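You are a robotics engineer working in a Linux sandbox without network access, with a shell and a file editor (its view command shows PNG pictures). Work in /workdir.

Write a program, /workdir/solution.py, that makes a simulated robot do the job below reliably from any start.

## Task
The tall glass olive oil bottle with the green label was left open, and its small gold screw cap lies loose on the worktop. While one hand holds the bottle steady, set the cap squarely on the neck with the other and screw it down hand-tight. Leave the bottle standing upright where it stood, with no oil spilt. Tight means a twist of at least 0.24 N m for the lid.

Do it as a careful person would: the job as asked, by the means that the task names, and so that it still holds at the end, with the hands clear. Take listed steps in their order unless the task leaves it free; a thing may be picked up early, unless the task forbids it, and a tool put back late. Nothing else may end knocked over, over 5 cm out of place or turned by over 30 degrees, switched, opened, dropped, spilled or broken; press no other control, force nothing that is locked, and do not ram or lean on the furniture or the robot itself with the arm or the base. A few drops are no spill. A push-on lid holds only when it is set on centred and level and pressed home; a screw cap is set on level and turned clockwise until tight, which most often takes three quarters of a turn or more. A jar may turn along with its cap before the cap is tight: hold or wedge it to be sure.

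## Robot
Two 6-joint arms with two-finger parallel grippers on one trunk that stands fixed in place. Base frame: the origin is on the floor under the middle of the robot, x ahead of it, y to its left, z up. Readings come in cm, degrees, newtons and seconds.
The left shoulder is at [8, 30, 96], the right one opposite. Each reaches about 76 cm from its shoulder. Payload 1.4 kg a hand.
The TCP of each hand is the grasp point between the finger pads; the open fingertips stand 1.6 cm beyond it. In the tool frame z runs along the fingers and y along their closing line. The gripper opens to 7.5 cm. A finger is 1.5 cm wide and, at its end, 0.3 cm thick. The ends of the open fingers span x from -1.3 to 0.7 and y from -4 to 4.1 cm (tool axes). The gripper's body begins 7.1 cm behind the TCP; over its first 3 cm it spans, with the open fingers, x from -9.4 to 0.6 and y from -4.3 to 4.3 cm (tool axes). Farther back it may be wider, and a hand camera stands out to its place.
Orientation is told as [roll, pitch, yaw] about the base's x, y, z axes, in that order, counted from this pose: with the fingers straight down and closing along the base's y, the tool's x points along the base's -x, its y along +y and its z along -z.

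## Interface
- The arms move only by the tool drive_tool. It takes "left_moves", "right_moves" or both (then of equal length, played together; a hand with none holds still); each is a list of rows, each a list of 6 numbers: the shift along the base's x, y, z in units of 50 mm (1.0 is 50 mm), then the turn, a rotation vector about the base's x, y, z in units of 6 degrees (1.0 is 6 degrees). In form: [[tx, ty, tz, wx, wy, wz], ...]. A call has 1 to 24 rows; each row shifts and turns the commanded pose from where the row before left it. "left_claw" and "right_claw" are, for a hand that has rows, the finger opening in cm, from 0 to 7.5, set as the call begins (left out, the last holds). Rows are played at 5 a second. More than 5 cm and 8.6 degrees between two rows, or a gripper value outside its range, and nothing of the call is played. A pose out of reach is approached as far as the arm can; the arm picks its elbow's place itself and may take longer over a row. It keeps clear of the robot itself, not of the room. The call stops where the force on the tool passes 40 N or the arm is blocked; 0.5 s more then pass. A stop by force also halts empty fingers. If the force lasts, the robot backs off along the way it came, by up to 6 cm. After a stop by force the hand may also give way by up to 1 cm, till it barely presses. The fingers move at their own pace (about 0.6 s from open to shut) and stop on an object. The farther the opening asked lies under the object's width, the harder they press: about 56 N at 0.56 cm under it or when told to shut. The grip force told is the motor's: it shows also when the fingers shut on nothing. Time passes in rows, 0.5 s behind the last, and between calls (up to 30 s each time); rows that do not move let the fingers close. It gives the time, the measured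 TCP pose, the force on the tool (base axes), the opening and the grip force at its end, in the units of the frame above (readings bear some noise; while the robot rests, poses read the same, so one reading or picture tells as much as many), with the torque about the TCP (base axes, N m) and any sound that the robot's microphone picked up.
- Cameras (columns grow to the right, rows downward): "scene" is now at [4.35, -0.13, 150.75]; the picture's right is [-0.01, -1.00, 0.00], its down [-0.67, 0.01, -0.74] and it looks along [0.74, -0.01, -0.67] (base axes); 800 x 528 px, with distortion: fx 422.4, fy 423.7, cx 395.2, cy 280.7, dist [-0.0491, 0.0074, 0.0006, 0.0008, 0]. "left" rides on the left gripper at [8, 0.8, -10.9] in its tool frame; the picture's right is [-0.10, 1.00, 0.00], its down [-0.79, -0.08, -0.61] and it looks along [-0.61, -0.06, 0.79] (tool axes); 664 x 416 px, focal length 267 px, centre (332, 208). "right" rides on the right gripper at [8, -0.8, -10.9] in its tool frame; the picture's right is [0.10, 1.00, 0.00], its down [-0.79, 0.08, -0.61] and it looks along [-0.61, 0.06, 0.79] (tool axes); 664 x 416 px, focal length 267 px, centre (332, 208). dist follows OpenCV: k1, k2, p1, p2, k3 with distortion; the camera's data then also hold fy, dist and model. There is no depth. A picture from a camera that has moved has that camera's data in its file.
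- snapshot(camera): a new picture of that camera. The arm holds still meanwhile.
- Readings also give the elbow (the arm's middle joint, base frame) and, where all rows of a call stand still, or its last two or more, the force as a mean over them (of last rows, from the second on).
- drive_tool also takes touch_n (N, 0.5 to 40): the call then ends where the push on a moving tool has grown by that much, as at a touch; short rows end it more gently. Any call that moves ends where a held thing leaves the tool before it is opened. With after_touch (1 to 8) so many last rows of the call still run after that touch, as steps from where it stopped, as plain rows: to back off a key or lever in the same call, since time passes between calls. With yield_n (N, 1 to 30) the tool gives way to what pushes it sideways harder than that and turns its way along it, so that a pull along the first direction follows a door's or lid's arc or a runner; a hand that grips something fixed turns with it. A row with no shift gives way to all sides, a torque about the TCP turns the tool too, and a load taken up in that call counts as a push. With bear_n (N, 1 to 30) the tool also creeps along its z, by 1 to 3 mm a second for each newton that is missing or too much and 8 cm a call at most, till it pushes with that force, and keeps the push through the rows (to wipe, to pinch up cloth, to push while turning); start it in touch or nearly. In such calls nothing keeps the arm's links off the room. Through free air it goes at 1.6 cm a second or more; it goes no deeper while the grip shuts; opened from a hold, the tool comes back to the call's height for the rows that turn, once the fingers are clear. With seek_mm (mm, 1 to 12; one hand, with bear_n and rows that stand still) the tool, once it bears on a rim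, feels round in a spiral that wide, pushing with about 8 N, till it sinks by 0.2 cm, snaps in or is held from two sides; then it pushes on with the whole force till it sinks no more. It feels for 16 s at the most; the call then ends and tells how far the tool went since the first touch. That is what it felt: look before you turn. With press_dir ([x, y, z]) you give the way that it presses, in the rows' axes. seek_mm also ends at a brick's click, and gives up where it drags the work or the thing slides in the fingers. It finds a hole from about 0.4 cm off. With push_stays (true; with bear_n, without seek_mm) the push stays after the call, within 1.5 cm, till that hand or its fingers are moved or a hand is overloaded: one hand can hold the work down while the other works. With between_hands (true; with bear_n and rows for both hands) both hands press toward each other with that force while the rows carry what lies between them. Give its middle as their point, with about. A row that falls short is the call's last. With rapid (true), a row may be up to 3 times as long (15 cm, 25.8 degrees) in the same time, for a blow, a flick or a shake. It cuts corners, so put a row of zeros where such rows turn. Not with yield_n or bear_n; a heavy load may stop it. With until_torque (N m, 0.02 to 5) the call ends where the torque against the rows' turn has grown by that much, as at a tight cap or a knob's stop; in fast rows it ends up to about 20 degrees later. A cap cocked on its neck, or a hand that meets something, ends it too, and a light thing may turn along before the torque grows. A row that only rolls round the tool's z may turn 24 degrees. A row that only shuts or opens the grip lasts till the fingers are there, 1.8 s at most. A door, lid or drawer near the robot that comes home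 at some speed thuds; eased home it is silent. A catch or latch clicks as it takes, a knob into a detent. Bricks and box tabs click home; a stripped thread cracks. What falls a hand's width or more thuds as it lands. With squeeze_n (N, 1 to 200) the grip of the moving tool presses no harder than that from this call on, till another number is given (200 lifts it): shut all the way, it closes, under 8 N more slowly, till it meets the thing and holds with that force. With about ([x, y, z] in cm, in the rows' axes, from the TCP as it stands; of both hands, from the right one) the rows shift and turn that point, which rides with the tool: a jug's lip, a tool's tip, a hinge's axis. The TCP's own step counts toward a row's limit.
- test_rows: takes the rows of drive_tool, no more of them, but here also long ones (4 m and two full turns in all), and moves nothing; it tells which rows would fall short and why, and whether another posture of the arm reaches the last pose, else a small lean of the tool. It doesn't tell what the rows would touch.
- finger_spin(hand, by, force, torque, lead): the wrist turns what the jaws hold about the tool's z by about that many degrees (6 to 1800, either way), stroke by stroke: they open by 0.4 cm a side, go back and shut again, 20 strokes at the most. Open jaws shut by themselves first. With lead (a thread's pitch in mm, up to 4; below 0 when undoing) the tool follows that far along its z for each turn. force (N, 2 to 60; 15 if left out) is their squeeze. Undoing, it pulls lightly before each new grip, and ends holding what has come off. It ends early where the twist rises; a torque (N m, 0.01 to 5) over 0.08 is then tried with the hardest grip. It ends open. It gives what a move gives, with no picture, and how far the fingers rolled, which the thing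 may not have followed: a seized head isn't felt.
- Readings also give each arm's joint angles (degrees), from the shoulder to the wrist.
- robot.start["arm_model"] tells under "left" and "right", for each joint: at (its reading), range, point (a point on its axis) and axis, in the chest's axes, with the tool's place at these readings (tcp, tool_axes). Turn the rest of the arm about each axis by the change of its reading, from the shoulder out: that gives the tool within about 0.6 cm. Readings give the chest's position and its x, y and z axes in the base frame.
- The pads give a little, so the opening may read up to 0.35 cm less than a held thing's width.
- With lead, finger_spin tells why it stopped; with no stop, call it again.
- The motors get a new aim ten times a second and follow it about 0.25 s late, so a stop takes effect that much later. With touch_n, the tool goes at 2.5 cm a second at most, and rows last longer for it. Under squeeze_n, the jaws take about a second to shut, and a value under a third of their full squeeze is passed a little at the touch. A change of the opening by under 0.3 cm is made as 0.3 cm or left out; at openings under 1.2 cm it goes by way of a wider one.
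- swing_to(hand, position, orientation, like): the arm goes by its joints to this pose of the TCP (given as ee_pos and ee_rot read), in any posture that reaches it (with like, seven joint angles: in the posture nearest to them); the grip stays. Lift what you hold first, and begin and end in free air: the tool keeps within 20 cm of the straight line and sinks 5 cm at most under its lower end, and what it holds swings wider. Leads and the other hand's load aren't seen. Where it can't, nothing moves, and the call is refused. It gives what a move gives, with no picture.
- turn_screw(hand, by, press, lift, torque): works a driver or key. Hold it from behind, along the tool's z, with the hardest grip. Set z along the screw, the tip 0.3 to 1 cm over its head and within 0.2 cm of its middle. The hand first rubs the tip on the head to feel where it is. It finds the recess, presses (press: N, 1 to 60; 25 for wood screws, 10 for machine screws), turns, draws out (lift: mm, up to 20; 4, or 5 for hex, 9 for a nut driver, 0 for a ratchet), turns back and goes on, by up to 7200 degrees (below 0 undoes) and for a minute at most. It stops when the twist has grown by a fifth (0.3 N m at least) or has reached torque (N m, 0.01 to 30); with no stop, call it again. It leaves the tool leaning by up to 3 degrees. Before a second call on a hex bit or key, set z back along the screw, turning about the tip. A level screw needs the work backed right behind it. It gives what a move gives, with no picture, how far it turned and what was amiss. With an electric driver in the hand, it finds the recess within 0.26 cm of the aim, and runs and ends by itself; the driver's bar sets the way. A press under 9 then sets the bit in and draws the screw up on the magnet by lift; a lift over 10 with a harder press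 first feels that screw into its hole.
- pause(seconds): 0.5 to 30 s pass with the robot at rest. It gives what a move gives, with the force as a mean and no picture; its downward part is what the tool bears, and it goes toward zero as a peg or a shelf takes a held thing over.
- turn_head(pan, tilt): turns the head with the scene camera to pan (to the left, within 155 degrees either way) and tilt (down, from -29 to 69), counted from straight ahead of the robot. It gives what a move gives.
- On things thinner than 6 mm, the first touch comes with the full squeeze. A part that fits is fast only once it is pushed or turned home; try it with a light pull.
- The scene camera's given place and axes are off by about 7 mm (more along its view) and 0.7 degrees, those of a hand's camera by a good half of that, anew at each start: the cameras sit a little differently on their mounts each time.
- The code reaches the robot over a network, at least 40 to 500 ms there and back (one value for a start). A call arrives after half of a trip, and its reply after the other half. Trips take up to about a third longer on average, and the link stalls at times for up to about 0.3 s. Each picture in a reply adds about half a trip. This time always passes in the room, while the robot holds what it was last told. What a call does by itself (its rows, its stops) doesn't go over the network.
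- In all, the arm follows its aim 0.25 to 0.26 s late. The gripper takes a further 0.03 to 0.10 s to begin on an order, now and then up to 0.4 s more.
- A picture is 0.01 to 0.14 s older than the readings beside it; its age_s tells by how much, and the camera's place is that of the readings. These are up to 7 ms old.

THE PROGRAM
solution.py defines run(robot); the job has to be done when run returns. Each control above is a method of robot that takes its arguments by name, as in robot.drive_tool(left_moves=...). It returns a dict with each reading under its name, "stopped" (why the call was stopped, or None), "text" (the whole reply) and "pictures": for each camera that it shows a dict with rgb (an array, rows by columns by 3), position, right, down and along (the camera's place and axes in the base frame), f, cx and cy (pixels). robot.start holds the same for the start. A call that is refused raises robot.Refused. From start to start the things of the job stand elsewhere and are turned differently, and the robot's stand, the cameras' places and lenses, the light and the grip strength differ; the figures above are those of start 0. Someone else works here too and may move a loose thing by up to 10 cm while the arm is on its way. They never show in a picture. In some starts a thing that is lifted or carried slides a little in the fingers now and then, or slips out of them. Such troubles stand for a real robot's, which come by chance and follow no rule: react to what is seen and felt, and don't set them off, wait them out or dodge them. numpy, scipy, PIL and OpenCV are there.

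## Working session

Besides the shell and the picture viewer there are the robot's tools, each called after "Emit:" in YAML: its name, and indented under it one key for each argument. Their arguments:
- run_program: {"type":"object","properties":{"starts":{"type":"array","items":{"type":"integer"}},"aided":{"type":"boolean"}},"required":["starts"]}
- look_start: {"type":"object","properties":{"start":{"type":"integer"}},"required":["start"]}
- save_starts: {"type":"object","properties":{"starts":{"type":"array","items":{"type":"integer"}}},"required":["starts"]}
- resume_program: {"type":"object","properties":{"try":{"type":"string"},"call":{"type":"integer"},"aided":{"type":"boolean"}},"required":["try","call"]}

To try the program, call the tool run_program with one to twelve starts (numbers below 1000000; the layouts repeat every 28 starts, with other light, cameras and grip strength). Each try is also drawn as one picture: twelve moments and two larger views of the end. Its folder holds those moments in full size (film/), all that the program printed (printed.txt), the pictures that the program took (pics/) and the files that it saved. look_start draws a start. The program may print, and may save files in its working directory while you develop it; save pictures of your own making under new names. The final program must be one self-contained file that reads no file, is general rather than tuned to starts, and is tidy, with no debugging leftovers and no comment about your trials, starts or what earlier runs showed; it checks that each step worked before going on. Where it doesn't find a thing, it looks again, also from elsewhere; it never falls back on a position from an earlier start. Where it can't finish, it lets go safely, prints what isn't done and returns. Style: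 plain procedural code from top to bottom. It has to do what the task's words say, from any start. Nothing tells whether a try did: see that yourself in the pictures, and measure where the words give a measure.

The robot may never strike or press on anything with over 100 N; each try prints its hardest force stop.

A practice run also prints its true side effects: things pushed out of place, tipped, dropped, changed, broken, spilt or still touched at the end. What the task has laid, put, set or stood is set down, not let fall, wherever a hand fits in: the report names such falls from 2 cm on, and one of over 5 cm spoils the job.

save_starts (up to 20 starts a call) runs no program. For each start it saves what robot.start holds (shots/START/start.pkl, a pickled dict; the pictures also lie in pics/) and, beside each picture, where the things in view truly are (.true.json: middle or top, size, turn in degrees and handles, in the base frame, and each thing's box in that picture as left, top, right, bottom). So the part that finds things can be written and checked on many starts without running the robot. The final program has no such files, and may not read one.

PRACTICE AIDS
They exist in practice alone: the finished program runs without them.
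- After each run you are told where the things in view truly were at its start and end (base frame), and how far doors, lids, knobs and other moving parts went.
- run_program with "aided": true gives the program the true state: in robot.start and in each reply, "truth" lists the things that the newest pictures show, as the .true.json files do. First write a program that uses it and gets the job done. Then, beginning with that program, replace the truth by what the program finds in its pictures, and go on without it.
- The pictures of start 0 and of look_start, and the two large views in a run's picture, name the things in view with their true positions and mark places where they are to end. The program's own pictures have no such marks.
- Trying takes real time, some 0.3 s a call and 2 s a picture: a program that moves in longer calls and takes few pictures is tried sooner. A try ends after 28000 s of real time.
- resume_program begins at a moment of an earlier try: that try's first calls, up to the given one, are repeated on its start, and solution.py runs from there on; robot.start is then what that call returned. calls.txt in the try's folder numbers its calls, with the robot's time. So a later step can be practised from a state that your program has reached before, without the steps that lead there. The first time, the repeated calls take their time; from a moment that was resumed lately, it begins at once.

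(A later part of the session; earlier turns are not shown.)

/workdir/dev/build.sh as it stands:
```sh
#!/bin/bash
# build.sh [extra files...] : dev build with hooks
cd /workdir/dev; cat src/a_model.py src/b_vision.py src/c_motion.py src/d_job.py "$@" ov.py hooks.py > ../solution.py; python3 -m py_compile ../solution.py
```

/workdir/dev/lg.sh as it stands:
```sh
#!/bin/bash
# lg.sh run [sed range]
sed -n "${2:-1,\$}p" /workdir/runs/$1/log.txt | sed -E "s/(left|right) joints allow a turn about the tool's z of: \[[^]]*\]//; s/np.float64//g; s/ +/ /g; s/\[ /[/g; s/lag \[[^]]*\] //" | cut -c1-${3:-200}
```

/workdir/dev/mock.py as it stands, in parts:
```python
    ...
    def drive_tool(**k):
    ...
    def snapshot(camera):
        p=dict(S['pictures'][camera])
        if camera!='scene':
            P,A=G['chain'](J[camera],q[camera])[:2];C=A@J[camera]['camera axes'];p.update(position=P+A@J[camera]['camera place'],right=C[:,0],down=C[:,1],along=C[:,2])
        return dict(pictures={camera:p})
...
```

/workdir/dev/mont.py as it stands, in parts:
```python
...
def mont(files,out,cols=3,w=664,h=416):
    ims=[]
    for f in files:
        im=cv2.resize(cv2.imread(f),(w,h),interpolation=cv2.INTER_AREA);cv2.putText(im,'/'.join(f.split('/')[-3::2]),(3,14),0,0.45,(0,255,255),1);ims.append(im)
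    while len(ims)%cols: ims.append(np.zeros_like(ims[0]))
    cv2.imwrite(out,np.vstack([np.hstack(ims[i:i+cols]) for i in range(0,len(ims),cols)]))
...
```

Emit:
run_program:
  starts: [224,225,226,227,228,229,230,231,232,233,234,235]

```text
start 224: the program ran to its end; ended at 249 s after 98 calls; force stops 0; side effects: none; picture: runs/027_start224/film.png
truly, at the start (base frame, cm): olive oil bottle middle [67.0, 10.0, 105.4], turned -90.0 degrees; oven temperature dial middle [60.2, 63.0, 81.8], turned to 0.0 degrees (shut 0.0, open 260.0); lid middle [70.0, -4.0, 92.0], turned -90.0 degrees; crockery cupboard door middle [64.4, -27.2, 51.4], turned to 0.0 degrees (shut 0.0, open 108.0)
truly, at the end (base frame, cm): olive oil bottle middle [66.8, 9.9, 105.4], turned -90.0 degrees; lid middle [66.8, 9.9, 119.2], turned 15.0 degrees
truly, parts that move: oven temperature dial turns from 0 (shut) to 260 (open) degrees: 0 at the start, 0 to 0 on the way, 0 at the end; crockery cupboard door turns from 0 (shut) to 108 (open) degrees: 0 at the start, 0 to 0 on the way, 0 at the end; top tool unit drawer slides from 0 (shut) to 475 (open) mm: 0 at the start, 0 to 0 on the way, 0 at the end; kitchen scale tare button slides from 0 (shut) to 2 (open) mm: -0 at the start, -0 to -0 on the way, -0 at the end; second tool unit drawer slides from 0 (shut) to 475 (open) mm: 0 at the start, 0 to 0 on the way, 0 at the end; spray button slides from 0 (shut) to 3 (open) mm: -0 at the start, -0 to -0 on the way, -0 at the end
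The cap was turned by 268 degrees, up to a twist of 0.46 N m.

start 225: the program ran to its end; ended at 231 s after 92 calls; force stops 0; side effects: none; picture: runs/027_start225/film.png
truly, at the start (base frame, cm): olive oil bottle middle [57.0, -5.0, 105.4], turned -90.0 degrees; oven temperature dial middle [50.2, 48.0, 81.8], turned to 0.0 degrees (shut 0.0, open 260.0); lid middle [60.0, -19.0, 92.0], turned -90.0 degrees; top tool unit drawer middle [74.2, 9.9, 78.6], slid to 0.0 (shut 0.0, open 47.5); crockery cupboard door middle [54.4, -42.2, 51.4], turned to 0.0 degrees (shut 0.0, open 108.0)
truly, at the end (base frame, cm): olive oil bottle middle [57.2, -5.1, 105.4], turned -90.0 degrees; oven temperature dial middle [50.2, 48.0, 81.8], turned to 0.0 degrees (shut 0.0, open 260.0); lid middle [57.2, -5.1, 119.1], turned 15.0 degrees
truly, parts that move: oven temperature dial turns from 0 (shut) to 260 (open) degrees: 0 at the start, 0 to 0 on the way, 0 at the end; top tool unit drawer slides from 0 (shut) to 475 (open) mm: 0 at the start, 0 to 0 on the way, 0 at the end; crockery cupboard door turns from 0 (shut) to 108 (open) degrees: 0 at the start, 0 to 0 on the way, 0 at the end; kitchen scale tare button slides from 0 (shut) to 2 (open) mm: -0 at the start, -0 to -0 on the way, -0 at the end; second tool unit drawer slides from 0 (shut) to 475 (open) mm: 0 at the start, 0 to 0 on the way, 0 at the end; spray button slides from 0 (shut) to 3 (open) mm: -0 at the start, -0 to -0 on the way, -0 at the end
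The cap was turned by 278 degrees, up to a twist of 0.44 N m.

start 226: the program ran to its end; ended at 260 s after 96 calls; force stops 0; side effects: none; picture: runs/027_start226/film.png
truly, at the start (base frame, cm): olive oil bottle middle [57.0, 10.0, 105.4], turned -90.0 degrees; lid middle [60.0, -4.0, 92.0], turned -90.0 degrees; oven temperature dial middle [50.2, 63.0, 81.8], turned to 0.0 degrees (shut 0.0, open 260.0); top tool unit drawer middle [74.2, 24.9, 78.6], slid to 0.0 (shut 0.0, open 47.5); crockery cupboard door middle [54.4, -27.2, 51.4], turned to 0.0 degrees (shut 0.0, open 108.0); second tool unit drawer middle [74.2, 24.9, 64.1], slid to 0.0 (shut 0.0, open 47.5)
truly, at the end (base frame, cm): olive oil bottle middle [57.2, 10.1, 105.4], turned -90.0 degrees; lid middle [57.2, 10.0, 119.1], turned 13.0 degrees; oven temperature dial middle [50.2, 63.0, 81.8], turned to 0.0 degrees (shut 0.0, open 260.0)
truly, parts that move: oven temperature dial turns from 0 (shut) to 260 (open) degrees: 0 at the start, 0 to 0 on the way, 0 at the end; top tool unit drawer slides from 0 (shut) to 475 (open) mm: 0 at the start, 0 to 0 on the way, 0 at the end; crockery cupboard door turns from 0 (shut) to 108 (open) degrees: 0 at the start, 0 to 0 on the way, 0 at the end; second tool unit drawer slides from 0 (shut) to 475 (open) mm: 0 at the start, 0 to 0 on the way, 0 at the end; spray button slides from 0 (shut) to 3 (open) mm: -0 at the start, -0 to -0 on the way, -0 at the end
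The cap was turned by 289 degrees, up to a twist of 0.53 N m.

start 227: the program ran to its end; ended at 257 s after 100 calls; force stops 0; side effects: none; picture: runs/027_start227/film.png
truly, at the start (base frame, cm): olive oil bottle middle [67.0, 5.0, 105.4], turned -90.0 degrees; oven temperature dial middle [60.2, 58.0, 81.8], turned to 0.0 degrees (shut 0.0, open 260.0); lid middle [70.0, -9.0, 92.0], turned -90.0 degrees; crockery cupboard door middle [64.4, -32.2, 51.4], turned to 0.0 degrees (shut 0.0, open 108.0)
truly, at the end (base frame, cm): olive oil bottle middle [67.2, 5.1, 105.4], turned -90.0 degrees; lid middle [67.2, 5.1, 119.1], turned 20.0 degrees
truly, parts that move: oven temperature dial turns from 0 (shut) to 260 (open) degrees: 0 at the start, 0 to 0 on the way, 0 at the end; crockery cupboard door turns from 0 (shut) to 108 (open) degrees: 0 at the start, 0 to 0 on the way, 0 at the end; top tool unit drawer slides from 0 (shut) to 475 (open) mm: 0 at the start, 0 to 0 on the way, 0 at the end; kitchen scale tare button slides from 0 (shut) to 2 (open) mm: -0 at the start, -0 to -0 on the way, -0 at the end; second tool unit drawer slides from 0 (shut) to 475 (open) mm: 0 at the start, 0 to 0 on the way, 0 at the end; spray button slides from 0 (shut) to 3 (open) mm: -0 at the start, -0 to -0 on the way, -0 at the end
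The cap was turned by 289 degrees, up to a twist of 0.45 N m.

start 228: the program ran to its end; ended at 248 s after 96 calls; force stops 0; side effects: none; picture: runs/027_start228/film.png
truly, at the start (base frame, cm): olive oil bottle middle [62.0, 5.0, 105.4], turned -90.0 degrees; oven temperature dial middle [55.2, 58.0, 81.8], turned to 0.0 degrees (shut 0.0, open 260.0); lid middle [65.0, -9.0, 92.0], turned -90.0 degrees; crockery cupboard door middle [59.4, -32.2, 51.4], turned to 0.0 degrees (shut 0.0, open 108.0); top tool unit drawer middle [79.2, 19.9, 78.6], slid to 0.0 (shut 0.0, open 47.5)
truly, at the end (base frame, cm): olive oil bottle middle [62.0, 5.1, 105.4], turned -91.0 degrees; lid middle [62.0, 5.1, 119.1], turned 13.0 degrees
truly, parts that move: oven temperature dial turns from 0 (shut) to 260 (open) degrees: 0 at the start, 0 to 0 on the way, 0 at the end; crockery cupboard door turns from 0 (shut) to 108 (open) degrees: 0 at the start, 0 to 0 on the way, 0 at the end; top tool unit drawer slides from 0 (shut) to 475 (open) mm: 0 at the start, 0 to 0 on the way, 0 at the end; second tool unit drawer slides from 0 (shut) to 475 (open) mm: 0 at the start, 0 to 0 on the way, 0 at the end; spray button slides from 0 (shut) to 3 (open) mm: -0 at the start, -0 to -0 on the way, -0 at the end
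The cap was turned by 289 degrees, up to a twist of 0.45 N m.

start 229: the program ran to its end; ended at 286 s after 106 calls; force stops 0; side effects: none; picture: runs/027_start229/film.png
truly, at the start (base frame, cm): olive oil bottle middle [67.0, 5.0, 105.4], turned -90.0 degrees; oven temperature dial middle [60.2, 58.0, 81.8], turned to 0.0 degrees (shut 0.0, open 260.0); lid middle [70.0, -9.0, 92.0], turned -90.0 degrees; crockery cupboard door middle [64.4, -32.2, 51.4], turned to 0.0 degrees (shut 0.0, open 108.0)
truly, at the end (base frame, cm): olive oil bottle middle [66.9, 4.9, 105.4], turned -90.0 degrees; lid middle [66.9, 4.9, 119.1], turned 19.0 degrees
truly, parts that move: oven temperature dial turns from 0 (shut) to 260 (open) degrees: 0 at the start, 0 to 0 on the way, 0 at the end; crockery cupboard door turns from 0 (shut) to 108 (open) degrees: 0 at the start, 0 to 0 on the way, 0 at the end; top tool unit drawer slides from 0 (shut) to 475 (open) mm: 0 at the start, 0 to 0 on the way, 0 at the end; kitchen scale tare button slides from 0 (shut) to 2 (open) mm: -0 at the start, -0 to -0 on the way, -0 at the end; second tool unit drawer slides from 0 (shut) to 475 (open) mm: 0 at the start, 0 to 0 on the way, 0 at the end; spray button slides from 0 (shut) to 3 (open) mm: -0 at the start, -0 to -0 on the way, -0 at the end
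The cap was turned by 278 degrees, up to a twist of 0.56 N m.

start 230: the program ran to its end; ended at 339 s after 134 calls; force stops 0; side effects: none; picture: runs/027_start230/film.png
truly, at the start (base frame, cm): olive oil bottle middle [62.0, 0.0, 105.4], turned -90.0 degrees; oven temperature dial middle [55.2, 53.0, 81.8], turned to 0.0 degrees (shut 0.0, open 260.0); lid middle [65.0, -14.0, 92.0], turned -90.0 degrees; crockery cupboard door middle [59.4, -37.2, 51.4], turned to 0.0 degrees (shut 0.0, open 108.0); top tool unit drawer middle [79.2, 14.9, 78.6], slid to 0.0 (shut 0.0, open 47.5)
truly, at the end (base frame, cm): olive oil bottle middle [62.1, 0.0, 105.4], turned -91.0 degrees; lid middle [62.1, 0.0, 119.1], turned 15.0 degrees
truly, parts that move: oven temperature dial turns from 0 (shut) to 260 (open) degrees: 0 at the start, 0 to 0 on the way, 0 at the end; crockery cupboard door turns from 0 (shut) to 108 (open) degrees: 0 at the start, 0 to 0 on the way, 0 at the end; top tool unit drawer slides from 0 (shut) to 475 (open) mm: 0 at the start, 0 to 0 on the way, 0 at the end; kitchen scale tare button slides from 0 (shut) to 2 (open) mm: -0 at the start, -0 to -0 on the way, -0 at the end; second tool unit drawer slides from 0 (shut) to 475 (open) mm: 0 at the start, 0 to 0 on the way, 0 at the end; spray button slides from 0 (shut) to 3 (open) mm: -0 at the start, -0 to -0 on the way, -0 at the end
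Starting afresh: the cap does not sit well in the fingers
The cap was turned by 279 degrees, up to a twist of 0.57 N m.

start 231: the program ran to its end; ended at 231 s after 92 calls; force stops 0; side effects: none; picture: runs/027_start231/film.png
truly, at the start (base frame, cm): olive oil bottle middle [62.0, 0.0, 105.4], turned -90.0 degrees; oven temperature dial middle [55.2, 53.0, 81.8], turned to 0.0 degrees (shut 0.0, open 260.0); lid middle [65.0, -14.0, 92.0], turned -90.0 degrees; crockery cupboard door middle [59.4, -37.2, 51.4], turned to 0.0 degrees (shut 0.0, open 108.0); top tool unit drawer middle [79.2, 14.9, 78.6], slid to 0.0 (shut 0.0, open 47.5)
truly, at the end (base frame, cm): olive oil bottle middle [62.2, -0.1, 105.4], turned -90.0 degrees; lid middle [62.2, -0.1, 119.1], turned 9.0 degrees
truly, parts that move: oven temperature dial turns from 0 (shut) to 260 (open) degrees: 0 at the start, 0 to 0 on the way, 0 at the end; crockery cupboard door turns from 0 (shut) to 108 (open) degrees: 0 at the start, 0 to 0 on the way, 0 at the end; top tool unit drawer slides from 0 (shut) to 475 (open) mm: 0 at the start, 0 to 0 on the way, 0 at the end; kitchen scale tare button slides from 0 (shut) to 2 (open) mm: -0 at the start, -0 to -0 on the way, -0 at the end; second tool unit drawer slides from 0 (shut) to 475 (open) mm: 0 at the start, 0 to 0 on the way, 0 at the end; spray button slides from 0 (shut) to 3 (open) mm: -0 at the start, -0 to -0 on the way, -0 at the end
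The cap was turned by 279 degrees, up to a twist of 0.46 N m.

start 232: the program ran to its end; ended at 385 s after 146 calls; force stops 0; side effects: none; picture: runs/027_start232/film.png
truly, at the start (base frame, cm): olive oil bottle middle [62.0, 10.0, 105.4], turned -90.0 degrees; lid middle [65.0, -4.0, 92.0], turned -90.0 degrees; oven temperature dial middle [55.2, 63.0, 81.8], turned to 0.0 degrees (shut 0.0, open 260.0); top tool unit drawer middle [79.2, 24.9, 78.6], slid to 0.0 (shut 0.0, open 47.5); crockery cupboard door middle [59.4, -27.2, 51.4], turned to 0.0 degrees (shut 0.0, open 108.0)
truly, at the end (base frame, cm): olive oil bottle middle [62.0, 9.9, 105.4], turned -91.0 degrees; lid middle [62.0, 9.9, 119.2], turned 11.0 degrees
truly, parts that move: oven temperature dial turns from 0 (shut) to 260 (open) degrees: 0 at the start, 0 to 0 on the way, 0 at the end; top tool unit drawer slides from 0 (shut) to 475 (open) mm: 0 at the start, 0 to 0 on the way, 0 at the end; crockery cupboard door turns from 0 (shut) to 108 (open) degrees: 0 at the start, 0 to 0 on the way, 0 at the end; kitchen scale tare button slides from 0 (shut) to 2 (open) mm: -0 at the start, -0 to -0 on the way, -0 at the end; second tool unit drawer slides from 0 (shut) to 475 (open) mm: 0 at the start, 0 to 0 on the way, 0 at the end; spray button slides from 0 (shut) to 3 (open) mm: -0 at the start, -0 to -0 on the way, -0 at the end
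The cap was turned by 269 degrees, up to a twist of 0.43 N m.

start 233: the program ran to its end; ended at 237 s after 93 calls; force stops 0; side effects: none; picture: runs/027_start233/film.png
truly, at the start (base frame, cm): olive oil bottle middle [57.0, 0.0, 105.4], turned -90.0 degrees; lid middle [60.0, -14.0, 92.0], turned -90.0 degrees; oven temperature dial middle [50.2, 53.0, 81.8], turned to 0.0 degrees (shut 0.0, open 260.0); top tool unit drawer middle [74.2, 14.9, 78.6], slid to 0.0 (shut 0.0, open 47.5); crockery cupboard door middle [54.4, -37.2, 51.4], turned to 0.0 degrees (shut 0.0, open 108.0); second tool unit drawer middle [74.2, 14.9, 64.1], slid to 0.0 (shut 0.0, open 47.5)
truly, at the end (base frame, cm): olive oil bottle middle [57.2, 0.0, 105.4], turned -90.0 degrees; lid middle [57.2, 0.0, 119.2], turned 16.0 degrees
truly, parts that move: oven temperature dial turns from 0 (shut) to 260 (open) degrees: 0 at the start, 0 to 0 on the way, 0 at the end; top tool unit drawer slides from 0 (shut) to 475 (open) mm: 0 at the start, 0 to 0 on the way, 0 at the end; crockery cupboard door turns from 0 (shut) to 108 (open) degrees: 0 at the start, 0 to 0 on the way, 0 at the end; second tool unit drawer slides from 0 (shut) to 475 (open) mm: 0 at the start, 0 to 0 on the way, 0 at the end; kitchen scale tare button slides from 0 (shut) to 2 (open) mm: -0 at the start, -0 to -0 on the way, -0 at the end; spray button slides from 0 (shut) to 3 (open) mm: -0 at the start, -0 to -0 on the way, -0 at the end
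The cap was turned by 269 degrees, up to a twist of 0.44 N m.

start 234: the program ran to its end; ended at 275 s after 112 calls; force stops 0; side effects: none; picture: runs/027_start234/film.png
truly, at the start (base frame, cm): olive oil bottle middle [67.0, -5.0, 105.4], turned -90.0 degrees; oven temperature dial middle [60.2, 48.0, 81.8], turned to 0.0 degrees (shut 0.0, open 260.0); lid middle [70.0, -19.0, 92.0], turned -90.0 degrees
truly, at the end (base frame, cm): olive oil bottle middle [67.2, -5.0, 105.4], turned -91.0 degrees; oven temperature dial middle [60.2, 48.0, 81.8], turned to 0.0 degrees (shut 0.0, open 260.0); lid middle [67.2, -5.0, 119.1], turned 3.0 degrees
truly, parts that move: oven temperature dial turns from 0 (shut) to 260 (open) degrees: 0 at the start, 0 to 0 on the way, 0 at the end; top tool unit drawer slides from 0 (shut) to 475 (open) mm: 0 at the start, 0 to 0 on the way, 0 at the end; kitchen scale tare button slides from 0 (shut) to 2 (open) mm: -0 at the start, -0 to -0 on the way, -0 at the end; second tool unit drawer slides from 0 (shut) to 475 (open) mm: 0 at the start, 0 to 0 on the way, 0 at the end; spray button slides from 0 (shut) to 3 (open) mm: -0 at the start, -0 to -0 on the way, -0 at the end
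The cap was turned by 289 degrees, up to a twist of 0.45 N m.

start 235: the program ran to its end; ended at 258 s after 95 calls; force stops 0; side effects: none; picture: runs/027_start235/film.png
truly, at the start (base frame, cm): olive oil bottle middle [62.0, 5.0, 105.4], turned -90.0 degrees; oven temperature dial middle [55.2, 58.0, 81.8], turned to 0.0 degrees (shut 0.0, open 260.0); lid middle [65.0, -9.0, 92.0], turned -90.0 degrees; top tool unit drawer middle [79.2, 19.9, 78.6], slid to 0.0 (shut 0.0, open 47.5); crockery cupboard door middle [59.4, -32.2, 51.4], turned to 0.0 degrees (shut 0.0, open 108.0)
truly, at the end (base frame, cm): olive oil bottle middle [62.2, 4.8, 105.4], turned -91.0 degrees; lid middle [62.2, 4.8, 119.1], turned 2.0 degrees; oven temperature dial middle [55.2, 58.0, 81.8], turned to 0.0 degrees (shut 0.0, open 260.0)
truly, parts that move: oven temperature dial turns from 0 (shut) to 260 (open) degrees: 0 at the start, 0 to 0 on the way, 0 at the end; top tool unit drawer slides from 0 (shut) to 475 (open) mm: 0 at the start, 0 to 0 on the way, 0 at the end; crockery cupboard door turns from 0 (shut) to 108 (open) degrees: 0 at the start, 0 to 0 on the way, 0 at the end; kitchen scale tare button slides from 0 (shut) to 2 (open) mm: -0 at the start, -0 to -0 on the way, -0 at the end; second tool unit drawer slides from 0 (shut) to 475 (open) mm: 0 at the start, 0 to 0 on the way, 0 at the end; spray button slides from 0 (shut) to 3 (open) mm: -0 at the start, -0 to -0 on the way, -0 at the end
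The cap was turned by 278 degrees, up to a twist of 0.55 N m.
```

```bash
cd /workdir; for s in 230 232; do echo == $s; ls runs/027_start$s/pics | grep png | sed 's/.png//' | tr '\n' ' '; echo; done; cat dev/mont.py; awk '{printf "%s:%s%s ", $1,$2,($4=="snapshot"?"S":"")}' runs/027_start230/calls.txt | cut -c200-800
```

```text
== 230
000_left 000_right 000_scene 001_scene 006_left 010_right 014_right 017_right 033_right 036_right 046_right 059_scene 064_left 068_right 072_right 074_right 085_right 087_left 090_left 099_right 102_right 104_right 106_right 118_right 161_right 
== 232
000_left 000_right 000_scene 001_scene 006_left 010_right 014_right 017_right 034_left 036_left 047_left 050_right 052_right 065_left 068_left 072_left 074_left 093_left 097_left 099_left 103_left 105_left 118_left 121_left 124_left 127_left 129_left 141_left 176_left 
import sys,cv2,numpy as np,glob
def mont(files,out,cols=3,w=664,h=416):
    ims=[]
    for f in files:
        im=cv2.resize(cv2.imread(f),(w,h),interpolation=cv2.INTER_AREA);cv2.putText(im,'/'.join(f.split('/')[-3::2]),(3,14),0,0.45,(0,255,255),1);ims.append(im)
    while len(ims)%cols: ims.append(np.zeros_like(ims[0]))
    cv2.imwrite(out,np.vstack([np.hstack(ims[i:i+cols]) for i in range(0,len(ims),cols)]))
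if __name__=='__main__':
    mont(sys.argv[3:],sys.argv[1],int(sys.argv[2]))
.8 27:62.0S 28:67.2 29:69.7 30:73.8 31:76.0 32:79.5 33:82.6 34:82.7S 35:84.9 36:87.9 37:91.4 38:94.3 39:95.7 40:98.2 41:103.7 42:104.8 43:104.9S 44:107.9 45:109.8 46:113.3 47:113.4S 48:117.4 49:121.0 50:121.1S 51:125.1 52:128.8 53:129.0S 54:131.7 55:131.8S 56:137.1 57:139.5 58:142.0 59:146.0 60:148.3 61:151.8 62:154.8 63:154.9S 64:160.7 65:160.8S 66:163.4 67:163.6S 68:166.3 69:169.1 70:171.6 71:174.0 72:176.6 73:179.1 74:181.3 75:181.4S 76:184.8 77:184.9S 78:189.4 79:189.6S 80:192.8 81:193.0S 82:195.7 83:198.1 84:200.6 85:203.0 86:205.4 87:207.9 88:210.6 89:213.8 90:216.5 91:216.6S 92:219.4 93:
```

```bash
cd /workdir; awk '{printf "%s:%s%s ", $1,$2,($4=="snapshot"?"S":"")}' runs/027_start230/calls.txt | cut -c90-215; A=runs/027_start230/pics; B=runs/027_start232/pics; python3 - <<E
import sys;sys.path.insert(0,'dev')
from mont import mont
mont(['$A/033_right.png','$A/036_right.png','$A/046_right.png','$A/072_right.png','$A/085_right.png','$A/161_right.png','$B/047_left.png','$B/065_left.png','$B/074_left.png','$B/093_left.png','$B/105_left.png','$B/141_left.png'],'/tmp/m.png',3,442,277)
E
```

```text
3:30.1S 14:32.4 15:35.0 16:37.5 17:39.9 18:44.0 19:46.2 20:49.3 21:52.2 22:53.9 23:56.3 24:58.9 25:59.0S 26:61.8 27:62.0S 28:6
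```

View /tmp/m.png

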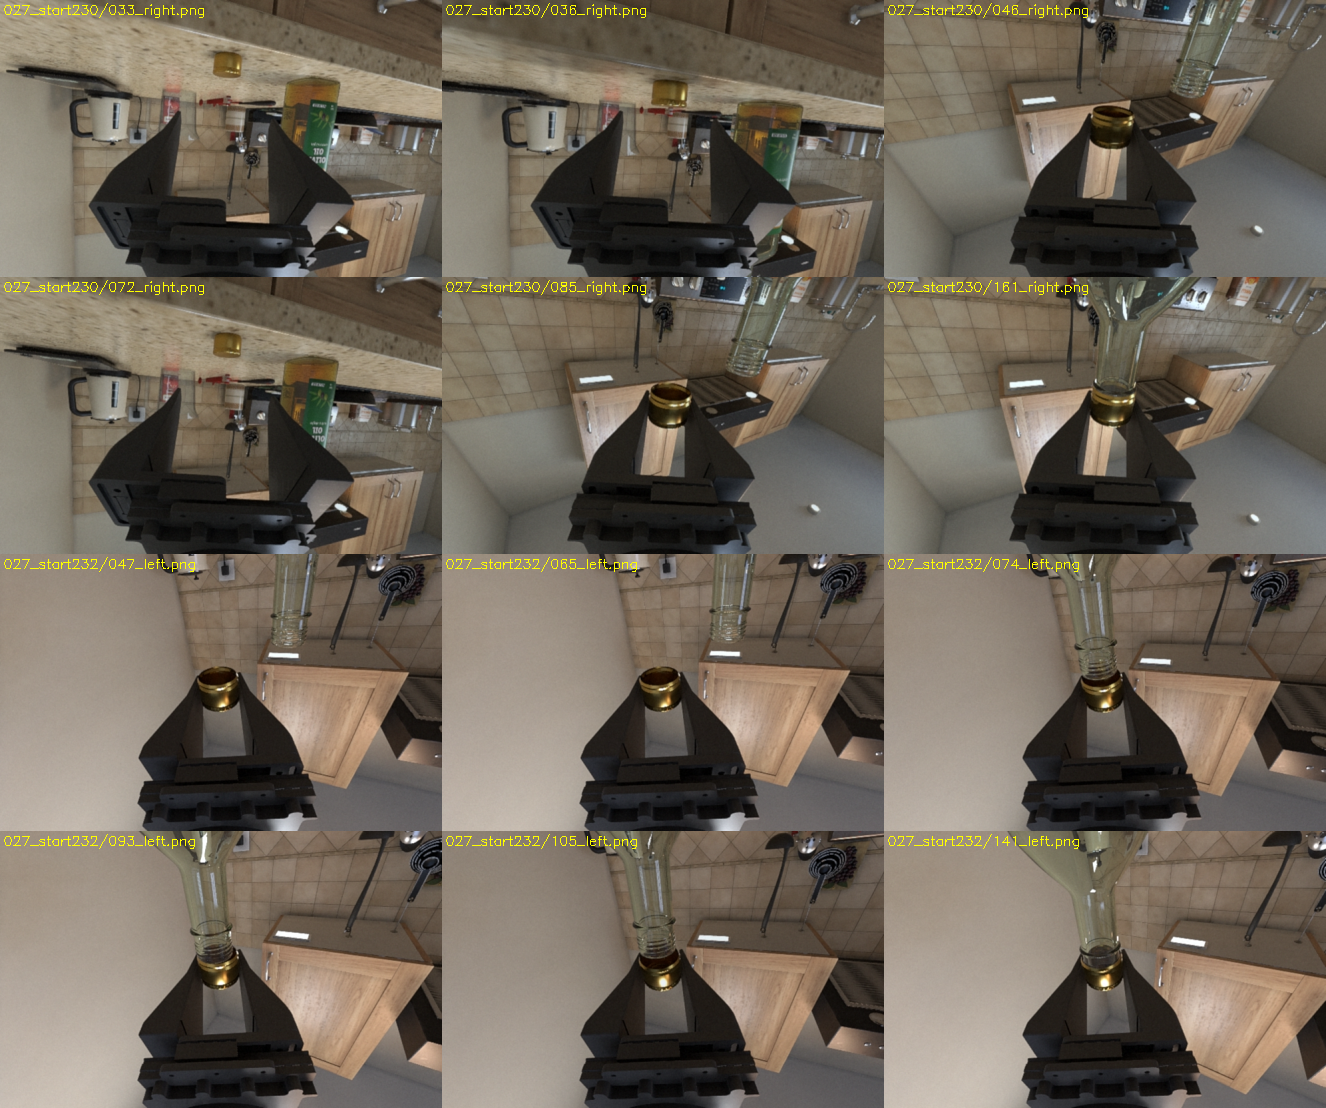

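```bash
cd /workdir/dev; ./build.sh
```

```text
(no output)
```

Emit:
run_program:
  starts: [232]
  aided: true

```text
start 232: the program ran to its end; ended at 249 s after 98 calls; force stops 0; side effects: none; picture: runs/028_start232/film.png
truly, at the start (base frame, cm): olive oil bottle middle [62.0, 10.0, 105.4], turned -90.0 degrees; lid middle [65.0, -4.0, 92.0], turned -90.0 degrees; oven temperature dial middle [55.2, 63.0, 81.8], turned to 0.0 degrees (shut 0.0, open 260.0); top tool unit drawer middle [79.2, 24.9, 78.6], slid to 0.0 (shut 0.0, open 47.5); crockery cupboard door middle [59.4, -27.2, 51.4], turned to 0.0 degrees (shut 0.0, open 108.0)
truly, at the end (base frame, cm): olive oil bottle middle [62.0, 9.9, 105.4], turned -90.0 degrees; lid middle [62.0, 9.9, 119.1], turned 12.0 degrees
truly, parts that move: oven temperature dial turns from 0 (shut) to 260 (open) degrees: 0 at the start, 0 to 0 on the way, 0 at the end; top tool unit drawer slides from 0 (shut) to 475 (open) mm: 0 at the start, 0 to 0 on the way, 0 at the end; crockery cupboard door turns from 0 (shut) to 108 (open) degrees: 0 at the start, 0 to 0 on the way, 0 at the end; kitchen scale tare button slides from 0 (shut) to 2 (open) mm: -0 at the start, -0 to -0 on the way, -0 at the end; second tool unit drawer slides from 0 (shut) to 475 (open) mm: 0 at the start, 0 to 0 on the way, 0 at the end; spray button slides from 0 (shut) to 3 (open) mm: -0 at the start, -0 to -0 on the way, -0 at the end
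The cap was turned by 269 degrees, up to a twist of 0.57 N m.
```

```bash
cd /workdir; cp dev/final_v2.py solution.py; dev/lg.sh 028_start232 '' 250 | awk '/cap_sits_well/{n++} n>=2' | awk '/set_on/{exit} {print}' | sed -E 's/oli\[[^]]*\] y[-0-9]+ t[0-9]+//; s/T \[[^]]*\] w [0-9.]+//; s/ t[0-9]+\.[0-9] l n[0-9]+//' | cut -c1-130 | head -70
```

```text
 cap_sits_well True
#52 p [62.35 10.03 121.93] a [7.4 3.7 0.2] F [-6. 4. -6.]   lid[62.3, 9.8, 122.0] y-46 t1
#53 look left None  lid[62.3, 9.8, 122.0] y-46 t1
 trace glass 0.93 [61.79 10.07 119.82]
 trace glass 0.93 [61.75 10.07 119.82]
 learn True -> [62.34 10.03 119.81]
#55 p [62.32 10.18 121.84] a [-46.3 3.6 -0.2] F [-6. 1. -4.]   lid[62.1, 10.3, 121.8] y-99 t3
#56 look left None  lid[62.1, 10.3, 121.8] y-99 t3
 trace glass 1.0 [62.09 9.95 119.8 ]
 trace glass 1.0 [62.09 9.95 119.8 ]
 learn True -> [62.22 9.97 119.8 ]
#57 p [62.13 10. 121.41] a [-19.7 3.9 -0.1] F [-0. 1. -2.]   lid[61.9, 10.1, 121.3] y-73 t3
#58 look left None  lid[61.9, 10.1, 121.3] y-73 t3
 trace glass 0.82 [62.08 9.96 119.8 ]
 trace glass 0.82 [62.08 9.96 119.8 ]
 learn True -> [62.23 9.95 119.8 ]
 trace warm 0.8 [0.12 -0.01 -0.06 3.96]
 trace warm 0.8 [0.15 -0. -0.09 3.87]
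 learn True -> [-0.01 -0.01 0.1 3.96]
 settled 0.08 [0.02 0.07 0.02] [0.04 0.54 -0. ]
 REL True est [-0. 0.08 1.62] true [-0.16 0.15 1.5 ] held [-0.01 -0.01 0.1 ] 3.3
#59 p [62.21 10. 120.38] a [-19.6 3.6 -0.1] F [5. -2. 3.]   lid[61.9, 10.0, 120.2] y-73 t3
#60 p [62.14 10.05 119.55] a [-27.6 3.2 0.1] F [3. -1. 2.]   lid[61.8, 10.1, 119.5] y-80 t1
#61 p [62.27 10.01 119.47] a [-31.9 3.1 0.2] F [-6. 0. -3.]   lid[61.9, 10.0, 119.5] y-84 t0
#62 look left None  lid[61.9, 10.0, 119.5] y-84 t0
 trace warm 0.88 [0.06 -0. -0.05 2.87]
 trace warm 0.88 [0.09 0. -0.08 2.95]
 learn True -> [-0.01 -0.01 0.05 2.87]
 REL True est [0.06 0.07 -0.37] true [-0.08 -0.05 -0.3 ] held [-0.01 -0.01 0.05] 3.3
 REL True est [0.02 0.04 -0.37] true [-0.08 -0.05 -0.3 ] held [-0. -0.01 0.04] 3.3
```

```bash
cd /workdir; awk '$1>48 && $1<118 {printf "%s:%s%s ", $1,$2,($4=="snapshot"?"S":"")}' runs/027_start232/calls.txt; cat > solution.py <<'E'
def run(robot):
    s=robot.start
    r=robot.snapshot(camera='left');t=r.get('truth');t=t.get('things',t) if isinstance(t,dict) else t
    print([(x['name'][:3],x['centre'],x['yaw'],x['tilt']) for x in t if x['name'] in('lid','olive oil bottle')],s.get('left_ee_pos'),s.get('left_ft_force'))
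E
```

```text
49:117.2S 50:120.8 51:120.9S 52:126.5 53:127.3 54:127.4S 55:131.2 56:131.3S 57:133.9 58:136.3 59:138.7 60:141.1 61:143.5 62:145.9 63:149.1 64:153.3 65:157.7 66:162.1 67:166.5 68:170.9 69:175.4 70:175.4S 71:178.7 72:181.2 73:181.2S 74:185.3 75:185.4S 76:191.2 77:192.0 78:192.1S 79:196.0 80:196.1S 81:198.8 82:201.4 83:204.7 84:208.9 85:213.3 86:217.7 87:221.9 88:226.4 89:230.8 90:230.8S 91:234.0 92:236.2 93:236.3S 94:240.2 95:240.2S 96:245.9 97:246.7 98:246.8S 99:250.6 100:250.7S 101:253.3 102:255.7 103:258.1 104:261.3 105:265.5 106:269.9 107:274.3 108:278.7 109:281.3 110:281.4S 111:283.1 112:287.1 113:289.5 114:292.5 115:295.5 116:298.5 117:299.9 
```

Emit:
resume_program:
  try: "027_start232"
  call: 63
  aided: true

```text
start 232: the program ran to its end; ended at 149 s after 1 calls; force stops 0; side effects: oil is still touched; oil/cap is still touched; picture: runs/029_start232/film.png
truly, at the start (base frame, cm): olive oil bottle middle [62.0, 10.0, 105.4], turned -90.0 degrees; lid middle [65.0, -4.0, 92.0], turned -90.0 degrees; oven temperature dial middle [55.2, 63.0, 81.8], turned to 0.0 degrees (shut 0.0, open 260.0); top tool unit drawer middle [79.2, 24.9, 78.6], slid to 0.0 (shut 0.0, open 47.5); crockery cupboard door middle [59.4, -27.2, 51.4], turned to 0.0 degrees (shut 0.0, open 108.0)
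truly, at the end (base frame, cm): olive oil bottle middle [62.0, 9.9, 105.4], turned -90.0 degrees; lid middle [62.0, 10.1, 120.9], turned -77.0 degrees; top tool unit drawer middle [79.2, 24.9, 78.6], slid to 0.0 (shut 0.0, open 47.5); second tool unit drawer middle [79.2, 24.9, 64.1], slid to 0.0 (shut 0.0, open 47.5); cooking spray can middle [91.5, 32.5, 100.1], turned -90.0 degrees; measuring jug middle [97.0, -8.0, 98.2], turned -70.0 degrees; silicone spatula middle [103.3, 20.0, 91.8], turned -10.0 degrees; tongs middle [106.7, 9.4, 92.5], turned -2.0 degrees
truly, parts that move: oven temperature dial turns from 0 (shut) to 260 (open) degrees: 0 at the start, 0 to 0 on the way, 0 at the end; top tool unit drawer slides from 0 (shut) to 475 (open) mm: 0 at the start, 0 to 0 on the way, 0 at the end; crockery cupboard door turns from 0 (shut) to 108 (open) degrees: 0 at the start, 0 to 0 on the way, 0 at the end; kitchen scale tare button slides from 0 (shut) to 2 (open) mm: -0 at the start, -0 to -0 on the way, -0 at the end; second tool unit drawer slides from 0 (shut) to 475 (open) mm: 0 at the start, 0 to 0 on the way, 0 at the end; spray button slides from 0 (shut) to 3 (open) mm: -0 at the start, -0 to -0 on the way, -0 at the end
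[('oli', [62.0, 9.9, 105.4], -90.0, 0), ('lid', [62.0, 10.1, 120.9], -77.0, 2)] [61.16, 10.0, 122.5] [-5.0, 1.0, -2.3]
```

Emit:
resume_program:
  try: "027_start232"
  call: 83
  aided: true

```text
start 232: the program ran to its end; ended at 205 s after 1 calls; force stops 0; side effects: oil is still touched; oil/cap is still touched; picture: runs/030_start232/film.png
truly, at the start (base frame, cm): olive oil bottle middle [62.0, 10.0, 105.4], turned -90.0 degrees; lid middle [65.0, -4.0, 92.0], turned -90.0 degrees; oven temperature dial middle [55.2, 63.0, 81.8], turned to 0.0 degrees (shut 0.0, open 260.0); top tool unit drawer middle [79.2, 24.9, 78.6], slid to 0.0 (shut 0.0, open 47.5); crockery cupboard door middle [59.4, -27.2, 51.4], turned to 0.0 degrees (shut 0.0, open 108.0)
truly, at the end (base frame, cm): olive oil bottle middle [62.0, 9.9, 105.4], turned -90.0 degrees; lid middle [62.0, 10.0, 120.9], turned -77.0 degrees; top tool unit drawer middle [79.2, 24.9, 78.6], slid to 0.0 (shut 0.0, open 47.5); second tool unit drawer middle [79.2, 24.9, 64.1], slid to 0.0 (shut 0.0, open 47.5); cooking spray can middle [91.5, 32.5, 100.1], turned -90.0 degrees; measuring jug middle [97.0, -8.0, 98.2], turned -70.0 degrees; silicone spatula middle [103.3, 20.0, 91.8], turned -10.0 degrees; tongs middle [106.7, 9.4, 92.5], turned -2.0 degrees
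truly, parts that move: oven temperature dial turns from 0 (shut) to 260 (open) degrees: 0 at the start, 0 to 0 on the way, 0 at the end; top tool unit drawer slides from 0 (shut) to 475 (open) mm: 0 at the start, 0 to 0 on the way, 0 at the end; crockery cupboard door turns from 0 (shut) to 108 (open) degrees: 0 at the start, 0 to 0 on the way, 0 at the end; second tool unit drawer slides from 0 (shut) to 475 (open) mm: 0 at the start, 0 to 0 on the way, 0 at the end
[('oli', [62.0, 9.9, 105.4], -90.0, 0), ('lid', [62.0, 10.0, 120.9], -77.0, 2)] [61.2, 9.9, 122.53] [-5.1, 0.9, -3.0]
```

```bash
cd /workdir; cp dev/final_v2.py solution.py; md5sum solution.py
```

```text
beb70f6f437e05bd208e685567df577d  solution.py
```

```bash
cd /workdir; cat > solution.py <<'E'
def run(robot):
    for i in range(4):
        s=robot.drive_tool(left_moves=[[0,0,-0.025,0,0,0]]*4+[[0]*6]*2)
        t=robot.snapshot(camera='left').get('truth');t=t.get('things',t) if isinstance(t,dict) else t
        print([(x['centre'],x['tilt']) for x in t if x['name']=='lid'],s['left_ee_pos'][2],s['left_ft_force'])
E
```

```text
(no output)
```

Emit:
resume_program:
  try: "027_start232"
  call: 63
  aided: true

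```text
start 232: the program ran to its end; ended at 157 s after 8 calls; force stops 0; side effects: oil is still touched; oil/cap is still touched; picture: runs/031_start232/film.png
truly, at the start (base frame, cm): olive oil bottle middle [62.0, 10.0, 105.4], turned -90.0 degrees; lid middle [65.0, -4.0, 92.0], turned -90.0 degrees; oven temperature dial middle [55.2, 63.0, 81.8], turned to 0.0 degrees (shut 0.0, open 260.0); top tool unit drawer middle [79.2, 24.9, 78.6], slid to 0.0 (shut 0.0, open 47.5); crockery cupboard door middle [59.4, -27.2, 51.4], turned to 0.0 degrees (shut 0.0, open 108.0)
truly, at the end (base frame, cm): olive oil bottle middle [62.0, 9.9, 105.4], turned -90.0 degrees; lid middle [62.3, 10.0, 120.8], turned -77.0 degrees; top tool unit drawer middle [79.2, 24.9, 78.6], slid to 0.0 (shut 0.0, open 47.5); second tool unit drawer middle [79.2, 24.9, 64.1], slid to 0.0 (shut 0.0, open 47.5); measuring jug middle [97.0, -8.0, 98.2], turned -70.0 degrees; silicone spatula middle [103.3, 20.0, 91.8], turned -10.0 degrees; tongs middle [106.7, 9.4, 92.5], turned -2.0 degrees
truly, parts that move: oven temperature dial turns from 0 (shut) to 260 (open) degrees: 0 at the start, 0 to 0 on the way, 0 at the end; top tool unit drawer slides from 0 (shut) to 475 (open) mm: 0 at the start, 0 to 0 on the way, 0 at the end; crockery cupboard door turns from 0 (shut) to 108 (open) degrees: 0 at the start, 0 to 0 on the way, 0 at the end; second tool unit drawer slides from 0 (shut) to 475 (open) mm: 0 at the start, 0 to 0 on the way, 0 at the end
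[([62.0, 10.1, 120.8], 2)] 122.5 [0.4, -0.7, 2.9]
[([62.2, 10.1, 120.8], 1)] 122.48 [1.9, -1.0, 3.5]
[([62.2, 10.0, 120.8], 1)] 122.5 [3.7, -2.1, 5.5]
[([62.3, 10.0, 120.8], 1)] 122.49 [4.4, -1.1, 5.9]
```

Emit:
resume_program:
  try: "027_start232"
  call: 83
  aided: true

```text
start 232: the program ran to its end; ended at 212 s after 8 calls; force stops 0; side effects: oil is still touched; oil/cap is still touched; picture: runs/032_start232/film.png
truly, at the start (base frame, cm): olive oil bottle middle [62.0, 10.0, 105.4], turned -90.0 degrees; lid middle [65.0, -4.0, 92.0], turned -90.0 degrees; oven temperature dial middle [55.2, 63.0, 81.8], turned to 0.0 degrees (shut 0.0, open 260.0); top tool unit drawer middle [79.2, 24.9, 78.6], slid to 0.0 (shut 0.0, open 47.5); crockery cupboard door middle [59.4, -27.2, 51.4], turned to 0.0 degrees (shut 0.0, open 108.0)
truly, at the end (base frame, cm): olive oil bottle middle [62.0, 9.9, 105.4], turned -90.0 degrees; lid middle [62.3, 9.9, 120.8], turned -77.0 degrees; top tool unit drawer middle [79.2, 24.9, 78.6], slid to 0.0 (shut 0.0, open 47.5); second tool unit drawer middle [79.2, 24.9, 64.1], slid to 0.0 (shut 0.0, open 47.5); measuring jug middle [97.0, -8.0, 98.2], turned -70.0 degrees; silicone spatula middle [103.3, 20.0, 91.8], turned -10.0 degrees; tongs middle [106.7, 9.4, 92.5], turned -2.0 degrees
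truly, parts that move: oven temperature dial turns from 0 (shut) to 260 (open) degrees: 0 at the start, 0 to 0 on the way, 0 at the end; top tool unit drawer slides from 0 (shut) to 475 (open) mm: 0 at the start, 0 to 0 on the way, 0 at the end; crockery cupboard door turns from 0 (shut) to 108 (open) degrees: 0 at the start, 0 to 0 on the way, 0 at the end; second tool unit drawer slides from 0 (shut) to 475 (open) mm: 0 at the start, 0 to 0 on the way, 0 at the end
[([62.1, 10.0, 120.8], 2)] 122.53 [1.0, -1.1, 3.4]
[([62.3, 9.9, 120.8], 1)] 122.5 [3.7, -1.5, 4.0]
[([62.3, 9.9, 120.8], 1)] 122.51 [3.2, -1.9, 5.3]
[([62.3, 9.9, 120.8], 1)] 122.52 [4.8, -1.6, 5.1]
```

```bash
cd /workdir; cp dev/final_v2.py solution.py; md5sum solution.py
```

```text
beb70f6f437e05bd208e685567df577d  solution.py
```

```bash
cd /workdir; md5sum solution.py dev/final_v2.py; grep -nE "open\(|pickle|truth|INJECT|imwrite|import " solution.py; grep -n "#" solution.py | grep -v -- "-----" | cut -c1-150
```

```text
beb70f6f437e05bd208e685567df577d  solution.py
beb70f6f437e05bd208e685567df577d  dev/final_v2.py
10:import itertools
12:import cv2
13:import numpy as np
14:from scipy.spatial.transform import Rotation
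19:# The room. Till its edge is seen, the worktop is taken to come right up to the resting hands.
23:# The things. Heights count from the worktop.
28:SEAT, RIM = -0.3, 1.0   # from the mouth to the middle of a cap that sits on the thread, or stands on the rim
30:# The arms.
40:# The work.
45:# What the filter estimates, each with its first guess and spread.
141:    # At the arm's rest the position reads true in spite of the joints' errors.
404:            return view     # the worktop fills the picture, and its grain is no guide
423:# An outline is a row of points on a thing's rim as seen from the eye, with the
424:# rim's direction at each point and a point inside.
598:    # The label's lower part can pass for a whole label farther off, so nearer fits are tried and preferred.
824:    # In free air, a lag that lasts means that the robot has cut the way short.
838:        # Shoulder and elbow stick and jump, so they are left alone where the other joints will do.
1239:            return True     # it does not lift off, so the thread has taken it
1279:            squeeze += 6    # the pads may be slipping
```

Emit:
run_program:
  starts: [236,237,238,239]

```text
start 236: the program ran to its end; ended at 267 s after 99 calls; force stops 0; side effects: none; picture: runs/033_start236/film.png
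truly, at the start (base frame, cm): olive oil bottle middle [62.0, 10.0, 105.4], turned -90.0 degrees; lid middle [65.0, -4.0, 92.0], turned -90.0 degrees; oven temperature dial middle [55.2, 63.0, 81.8], turned to 0.0 degrees (shut 0.0, open 260.0); top tool unit drawer middle [79.2, 24.9, 78.6], slid to 0.0 (shut 0.0, open 47.5); crockery cupboard door middle [59.4, -27.2, 51.4], turned to 0.0 degrees (shut 0.0, open 108.0)
truly, at the end (base frame, cm): olive oil bottle middle [62.0, 9.9, 105.4], turned -90.0 degrees; lid middle [62.0, 9.9, 119.2], turned 15.0 degrees
truly, parts that move: oven temperature dial turns from 0 (shut) to 260 (open) degrees: 0 at the start, 0 to 0 on the way, 0 at the end; top tool unit drawer slides from 0 (shut) to 475 (open) mm: 0 at the start, 0 to 0 on the way, 0 at the end; crockery cupboard door turns from 0 (shut) to 108 (open) degrees: 0 at the start, 0 to 0 on the way, 0 at the end; kitchen scale tare button slides from 0 (shut) to 2 (open) mm: -0 at the start, -0 to -0 on the way, -0 at the end; second tool unit drawer slides from 0 (shut) to 475 (open) mm: 0 at the start, 0 to 0 on the way, 0 at the end; spray button slides from 0 (shut) to 3 (open) mm: -0 at the start, -0 to -0 on the way, -0 at the end
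The cap was turned by 269 degrees, up to a twist of 0.44 N m.

start 237: the program ran to its end; ended at 255 s after 98 calls; force stops 0; side effects: none; picture: runs/033_start237/film.png
truly, at the start (base frame, cm): olive oil bottle middle [62.0, 10.0, 105.4], turned -90.0 degrees; lid middle [65.0, -4.0, 92.0], turned -90.0 degrees; oven temperature dial middle [55.2, 63.0, 81.8], turned to 0.0 degrees (shut 0.0, open 260.0); top tool unit drawer middle [79.2, 24.9, 78.6], slid to 0.0 (shut 0.0, open 47.5); crockery cupboard door middle [59.4, -27.2, 51.4], turned to 0.0 degrees (shut 0.0, open 108.0)
truly, at the end (base frame, cm): olive oil bottle middle [61.9, 9.9, 105.4], turned -90.0 degrees; lid middle [61.9, 9.9, 119.2], turned 15.0 degrees
truly, parts that move: oven temperature dial turns from 0 (shut) to 260 (open) degrees: 0 at the start, 0 to 0 on the way, 0 at the end; top tool unit drawer slides from 0 (shut) to 475 (open) mm: 0 at the start, 0 to 0 on the way, 0 at the end; crockery cupboard door turns from 0 (shut) to 108 (open) degrees: 0 at the start, 0 to 0 on the way, 0 at the end; kitchen scale tare button slides from 0 (shut) to 2 (open) mm: -0 at the start, -0 to -0 on the way, -0 at the end; second tool unit drawer slides from 0 (shut) to 475 (open) mm: 0 at the start, 0 to 0 on the way, 0 at the end; spray button slides from 0 (shut) to 3 (open) mm: -0 at the start, -0 to -0 on the way, -0 at the end
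The cap was turned by 269 degrees, up to a twist of 0.47 N m.

start 238: the program ran to its end; ended at 257 s after 102 calls; force stops 0; side effects: none; picture: runs/033_start238/film.png
truly, at the start (base frame, cm): olive oil bottle middle [52.0, 10.0, 105.4], turned -90.0 degrees; lid middle [55.0, -4.0, 92.0], turned -90.0 degrees; top tool unit drawer middle [69.2, 24.9, 78.6], slid to 0.0 (shut 0.0, open 47.5); crockery cupboard door middle [49.4, -27.2, 51.4], turned to 0.0 degrees (shut 0.0, open 108.0); second tool unit drawer middle [69.2, 24.9, 64.1], slid to 0.0 (shut 0.0, open 47.5); kitchen scale tare button middle [79.4, -38.5, 92.9], slid to -0.0 (shut 0.0, open 0.2); cooking spray can middle [81.5, 32.5, 100.1], turned -90.0 degrees
truly, at the end (base frame, cm): olive oil bottle middle [52.2, 10.1, 105.4], turned -90.0 degrees; lid middle [52.2, 10.1, 119.2], turned 3.0 degrees; top tool unit drawer middle [69.2, 24.9, 78.6], slid to 0.0 (shut 0.0, open 47.5); oven temperature dial middle [45.2, 63.0, 81.8], turned to 0.0 degrees (shut 0.0, open 260.0)
truly, parts that move: top tool unit drawer slides from 0 (shut) to 475 (open) mm: 0 at the start, 0 to 0 on the way, 0 at the end; crockery cupboard door turns from 0 (shut) to 108 (open) degrees: 0 at the start, 0 to 0 on the way, 0 at the end; second tool unit drawer slides from 0 (shut) to 475 (open) mm: 0 at the start, 0 to 0 on the way, 0 at the end; kitchen scale tare button slides from 0 (shut) to 2 (open) mm: -0 at the start, -0 to -0 on the way, -0 at the end; oven temperature dial turns from 0 (shut) to 260 (open) degrees: 0 at the start, 0 to 0 on the way, 0 at the end; spray button slides from 0 (shut) to 3 (open) mm: -0 at the start, -0 to -0 on the way, -0 at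 the end
The cap was turned by 269 degrees, up to a twist of 0.37 N m.

start 239: the program ran to its end; ended at 238 s after 92 calls; force stops 0; side effects: none; picture: runs/033_start239/film.png
truly, at the start (base frame, cm): olive oil bottle middle [62.0, 10.0, 105.4], turned -90.0 degrees; lid middle [65.0, -4.0, 92.0], turned -90.0 degrees; oven temperature dial middle [55.2, 63.0, 81.8], turned to 0.0 degrees (shut 0.0, open 260.0); top tool unit drawer middle [79.2, 24.9, 78.6], slid to 0.0 (shut 0.0, open 47.5); crockery cupboard door middle [59.4, -27.2, 51.4], turned to 0.0 degrees (shut 0.0, open 108.0)
truly, at the end (base frame, cm): olive oil bottle middle [62.1, 10.0, 105.4], turned -90.0 degrees; lid middle [62.1, 10.0, 119.1], turned 14.0 degrees
truly, parts that move: oven temperature dial turns from 0 (shut) to 260 (open) degrees: 0 at the start, 0 to 0 on the way, 0 at the end; top tool unit drawer slides from 0 (shut) to 475 (open) mm: 0 at the start, 0 to 0 on the way, 0 at the end; crockery cupboard door turns from 0 (shut) to 108 (open) degrees: 0 at the start, 0 to 0 on the way, 0 at the end; kitchen scale tare button slides from 0 (shut) to 2 (open) mm: -0 at the start, -0 to -0 on the way, -0 at the end; second tool unit drawer slides from 0 (shut) to 475 (open) mm: 0 at the start, 0 to 0 on the way, 0 at the end; spray button slides from 0 (shut) to 3 (open) mm: -0 at the start, -0 to -0 on the way, -0 at the end
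The cap was turned by 278 degrees, up to a twist of 0.59 N m.
```

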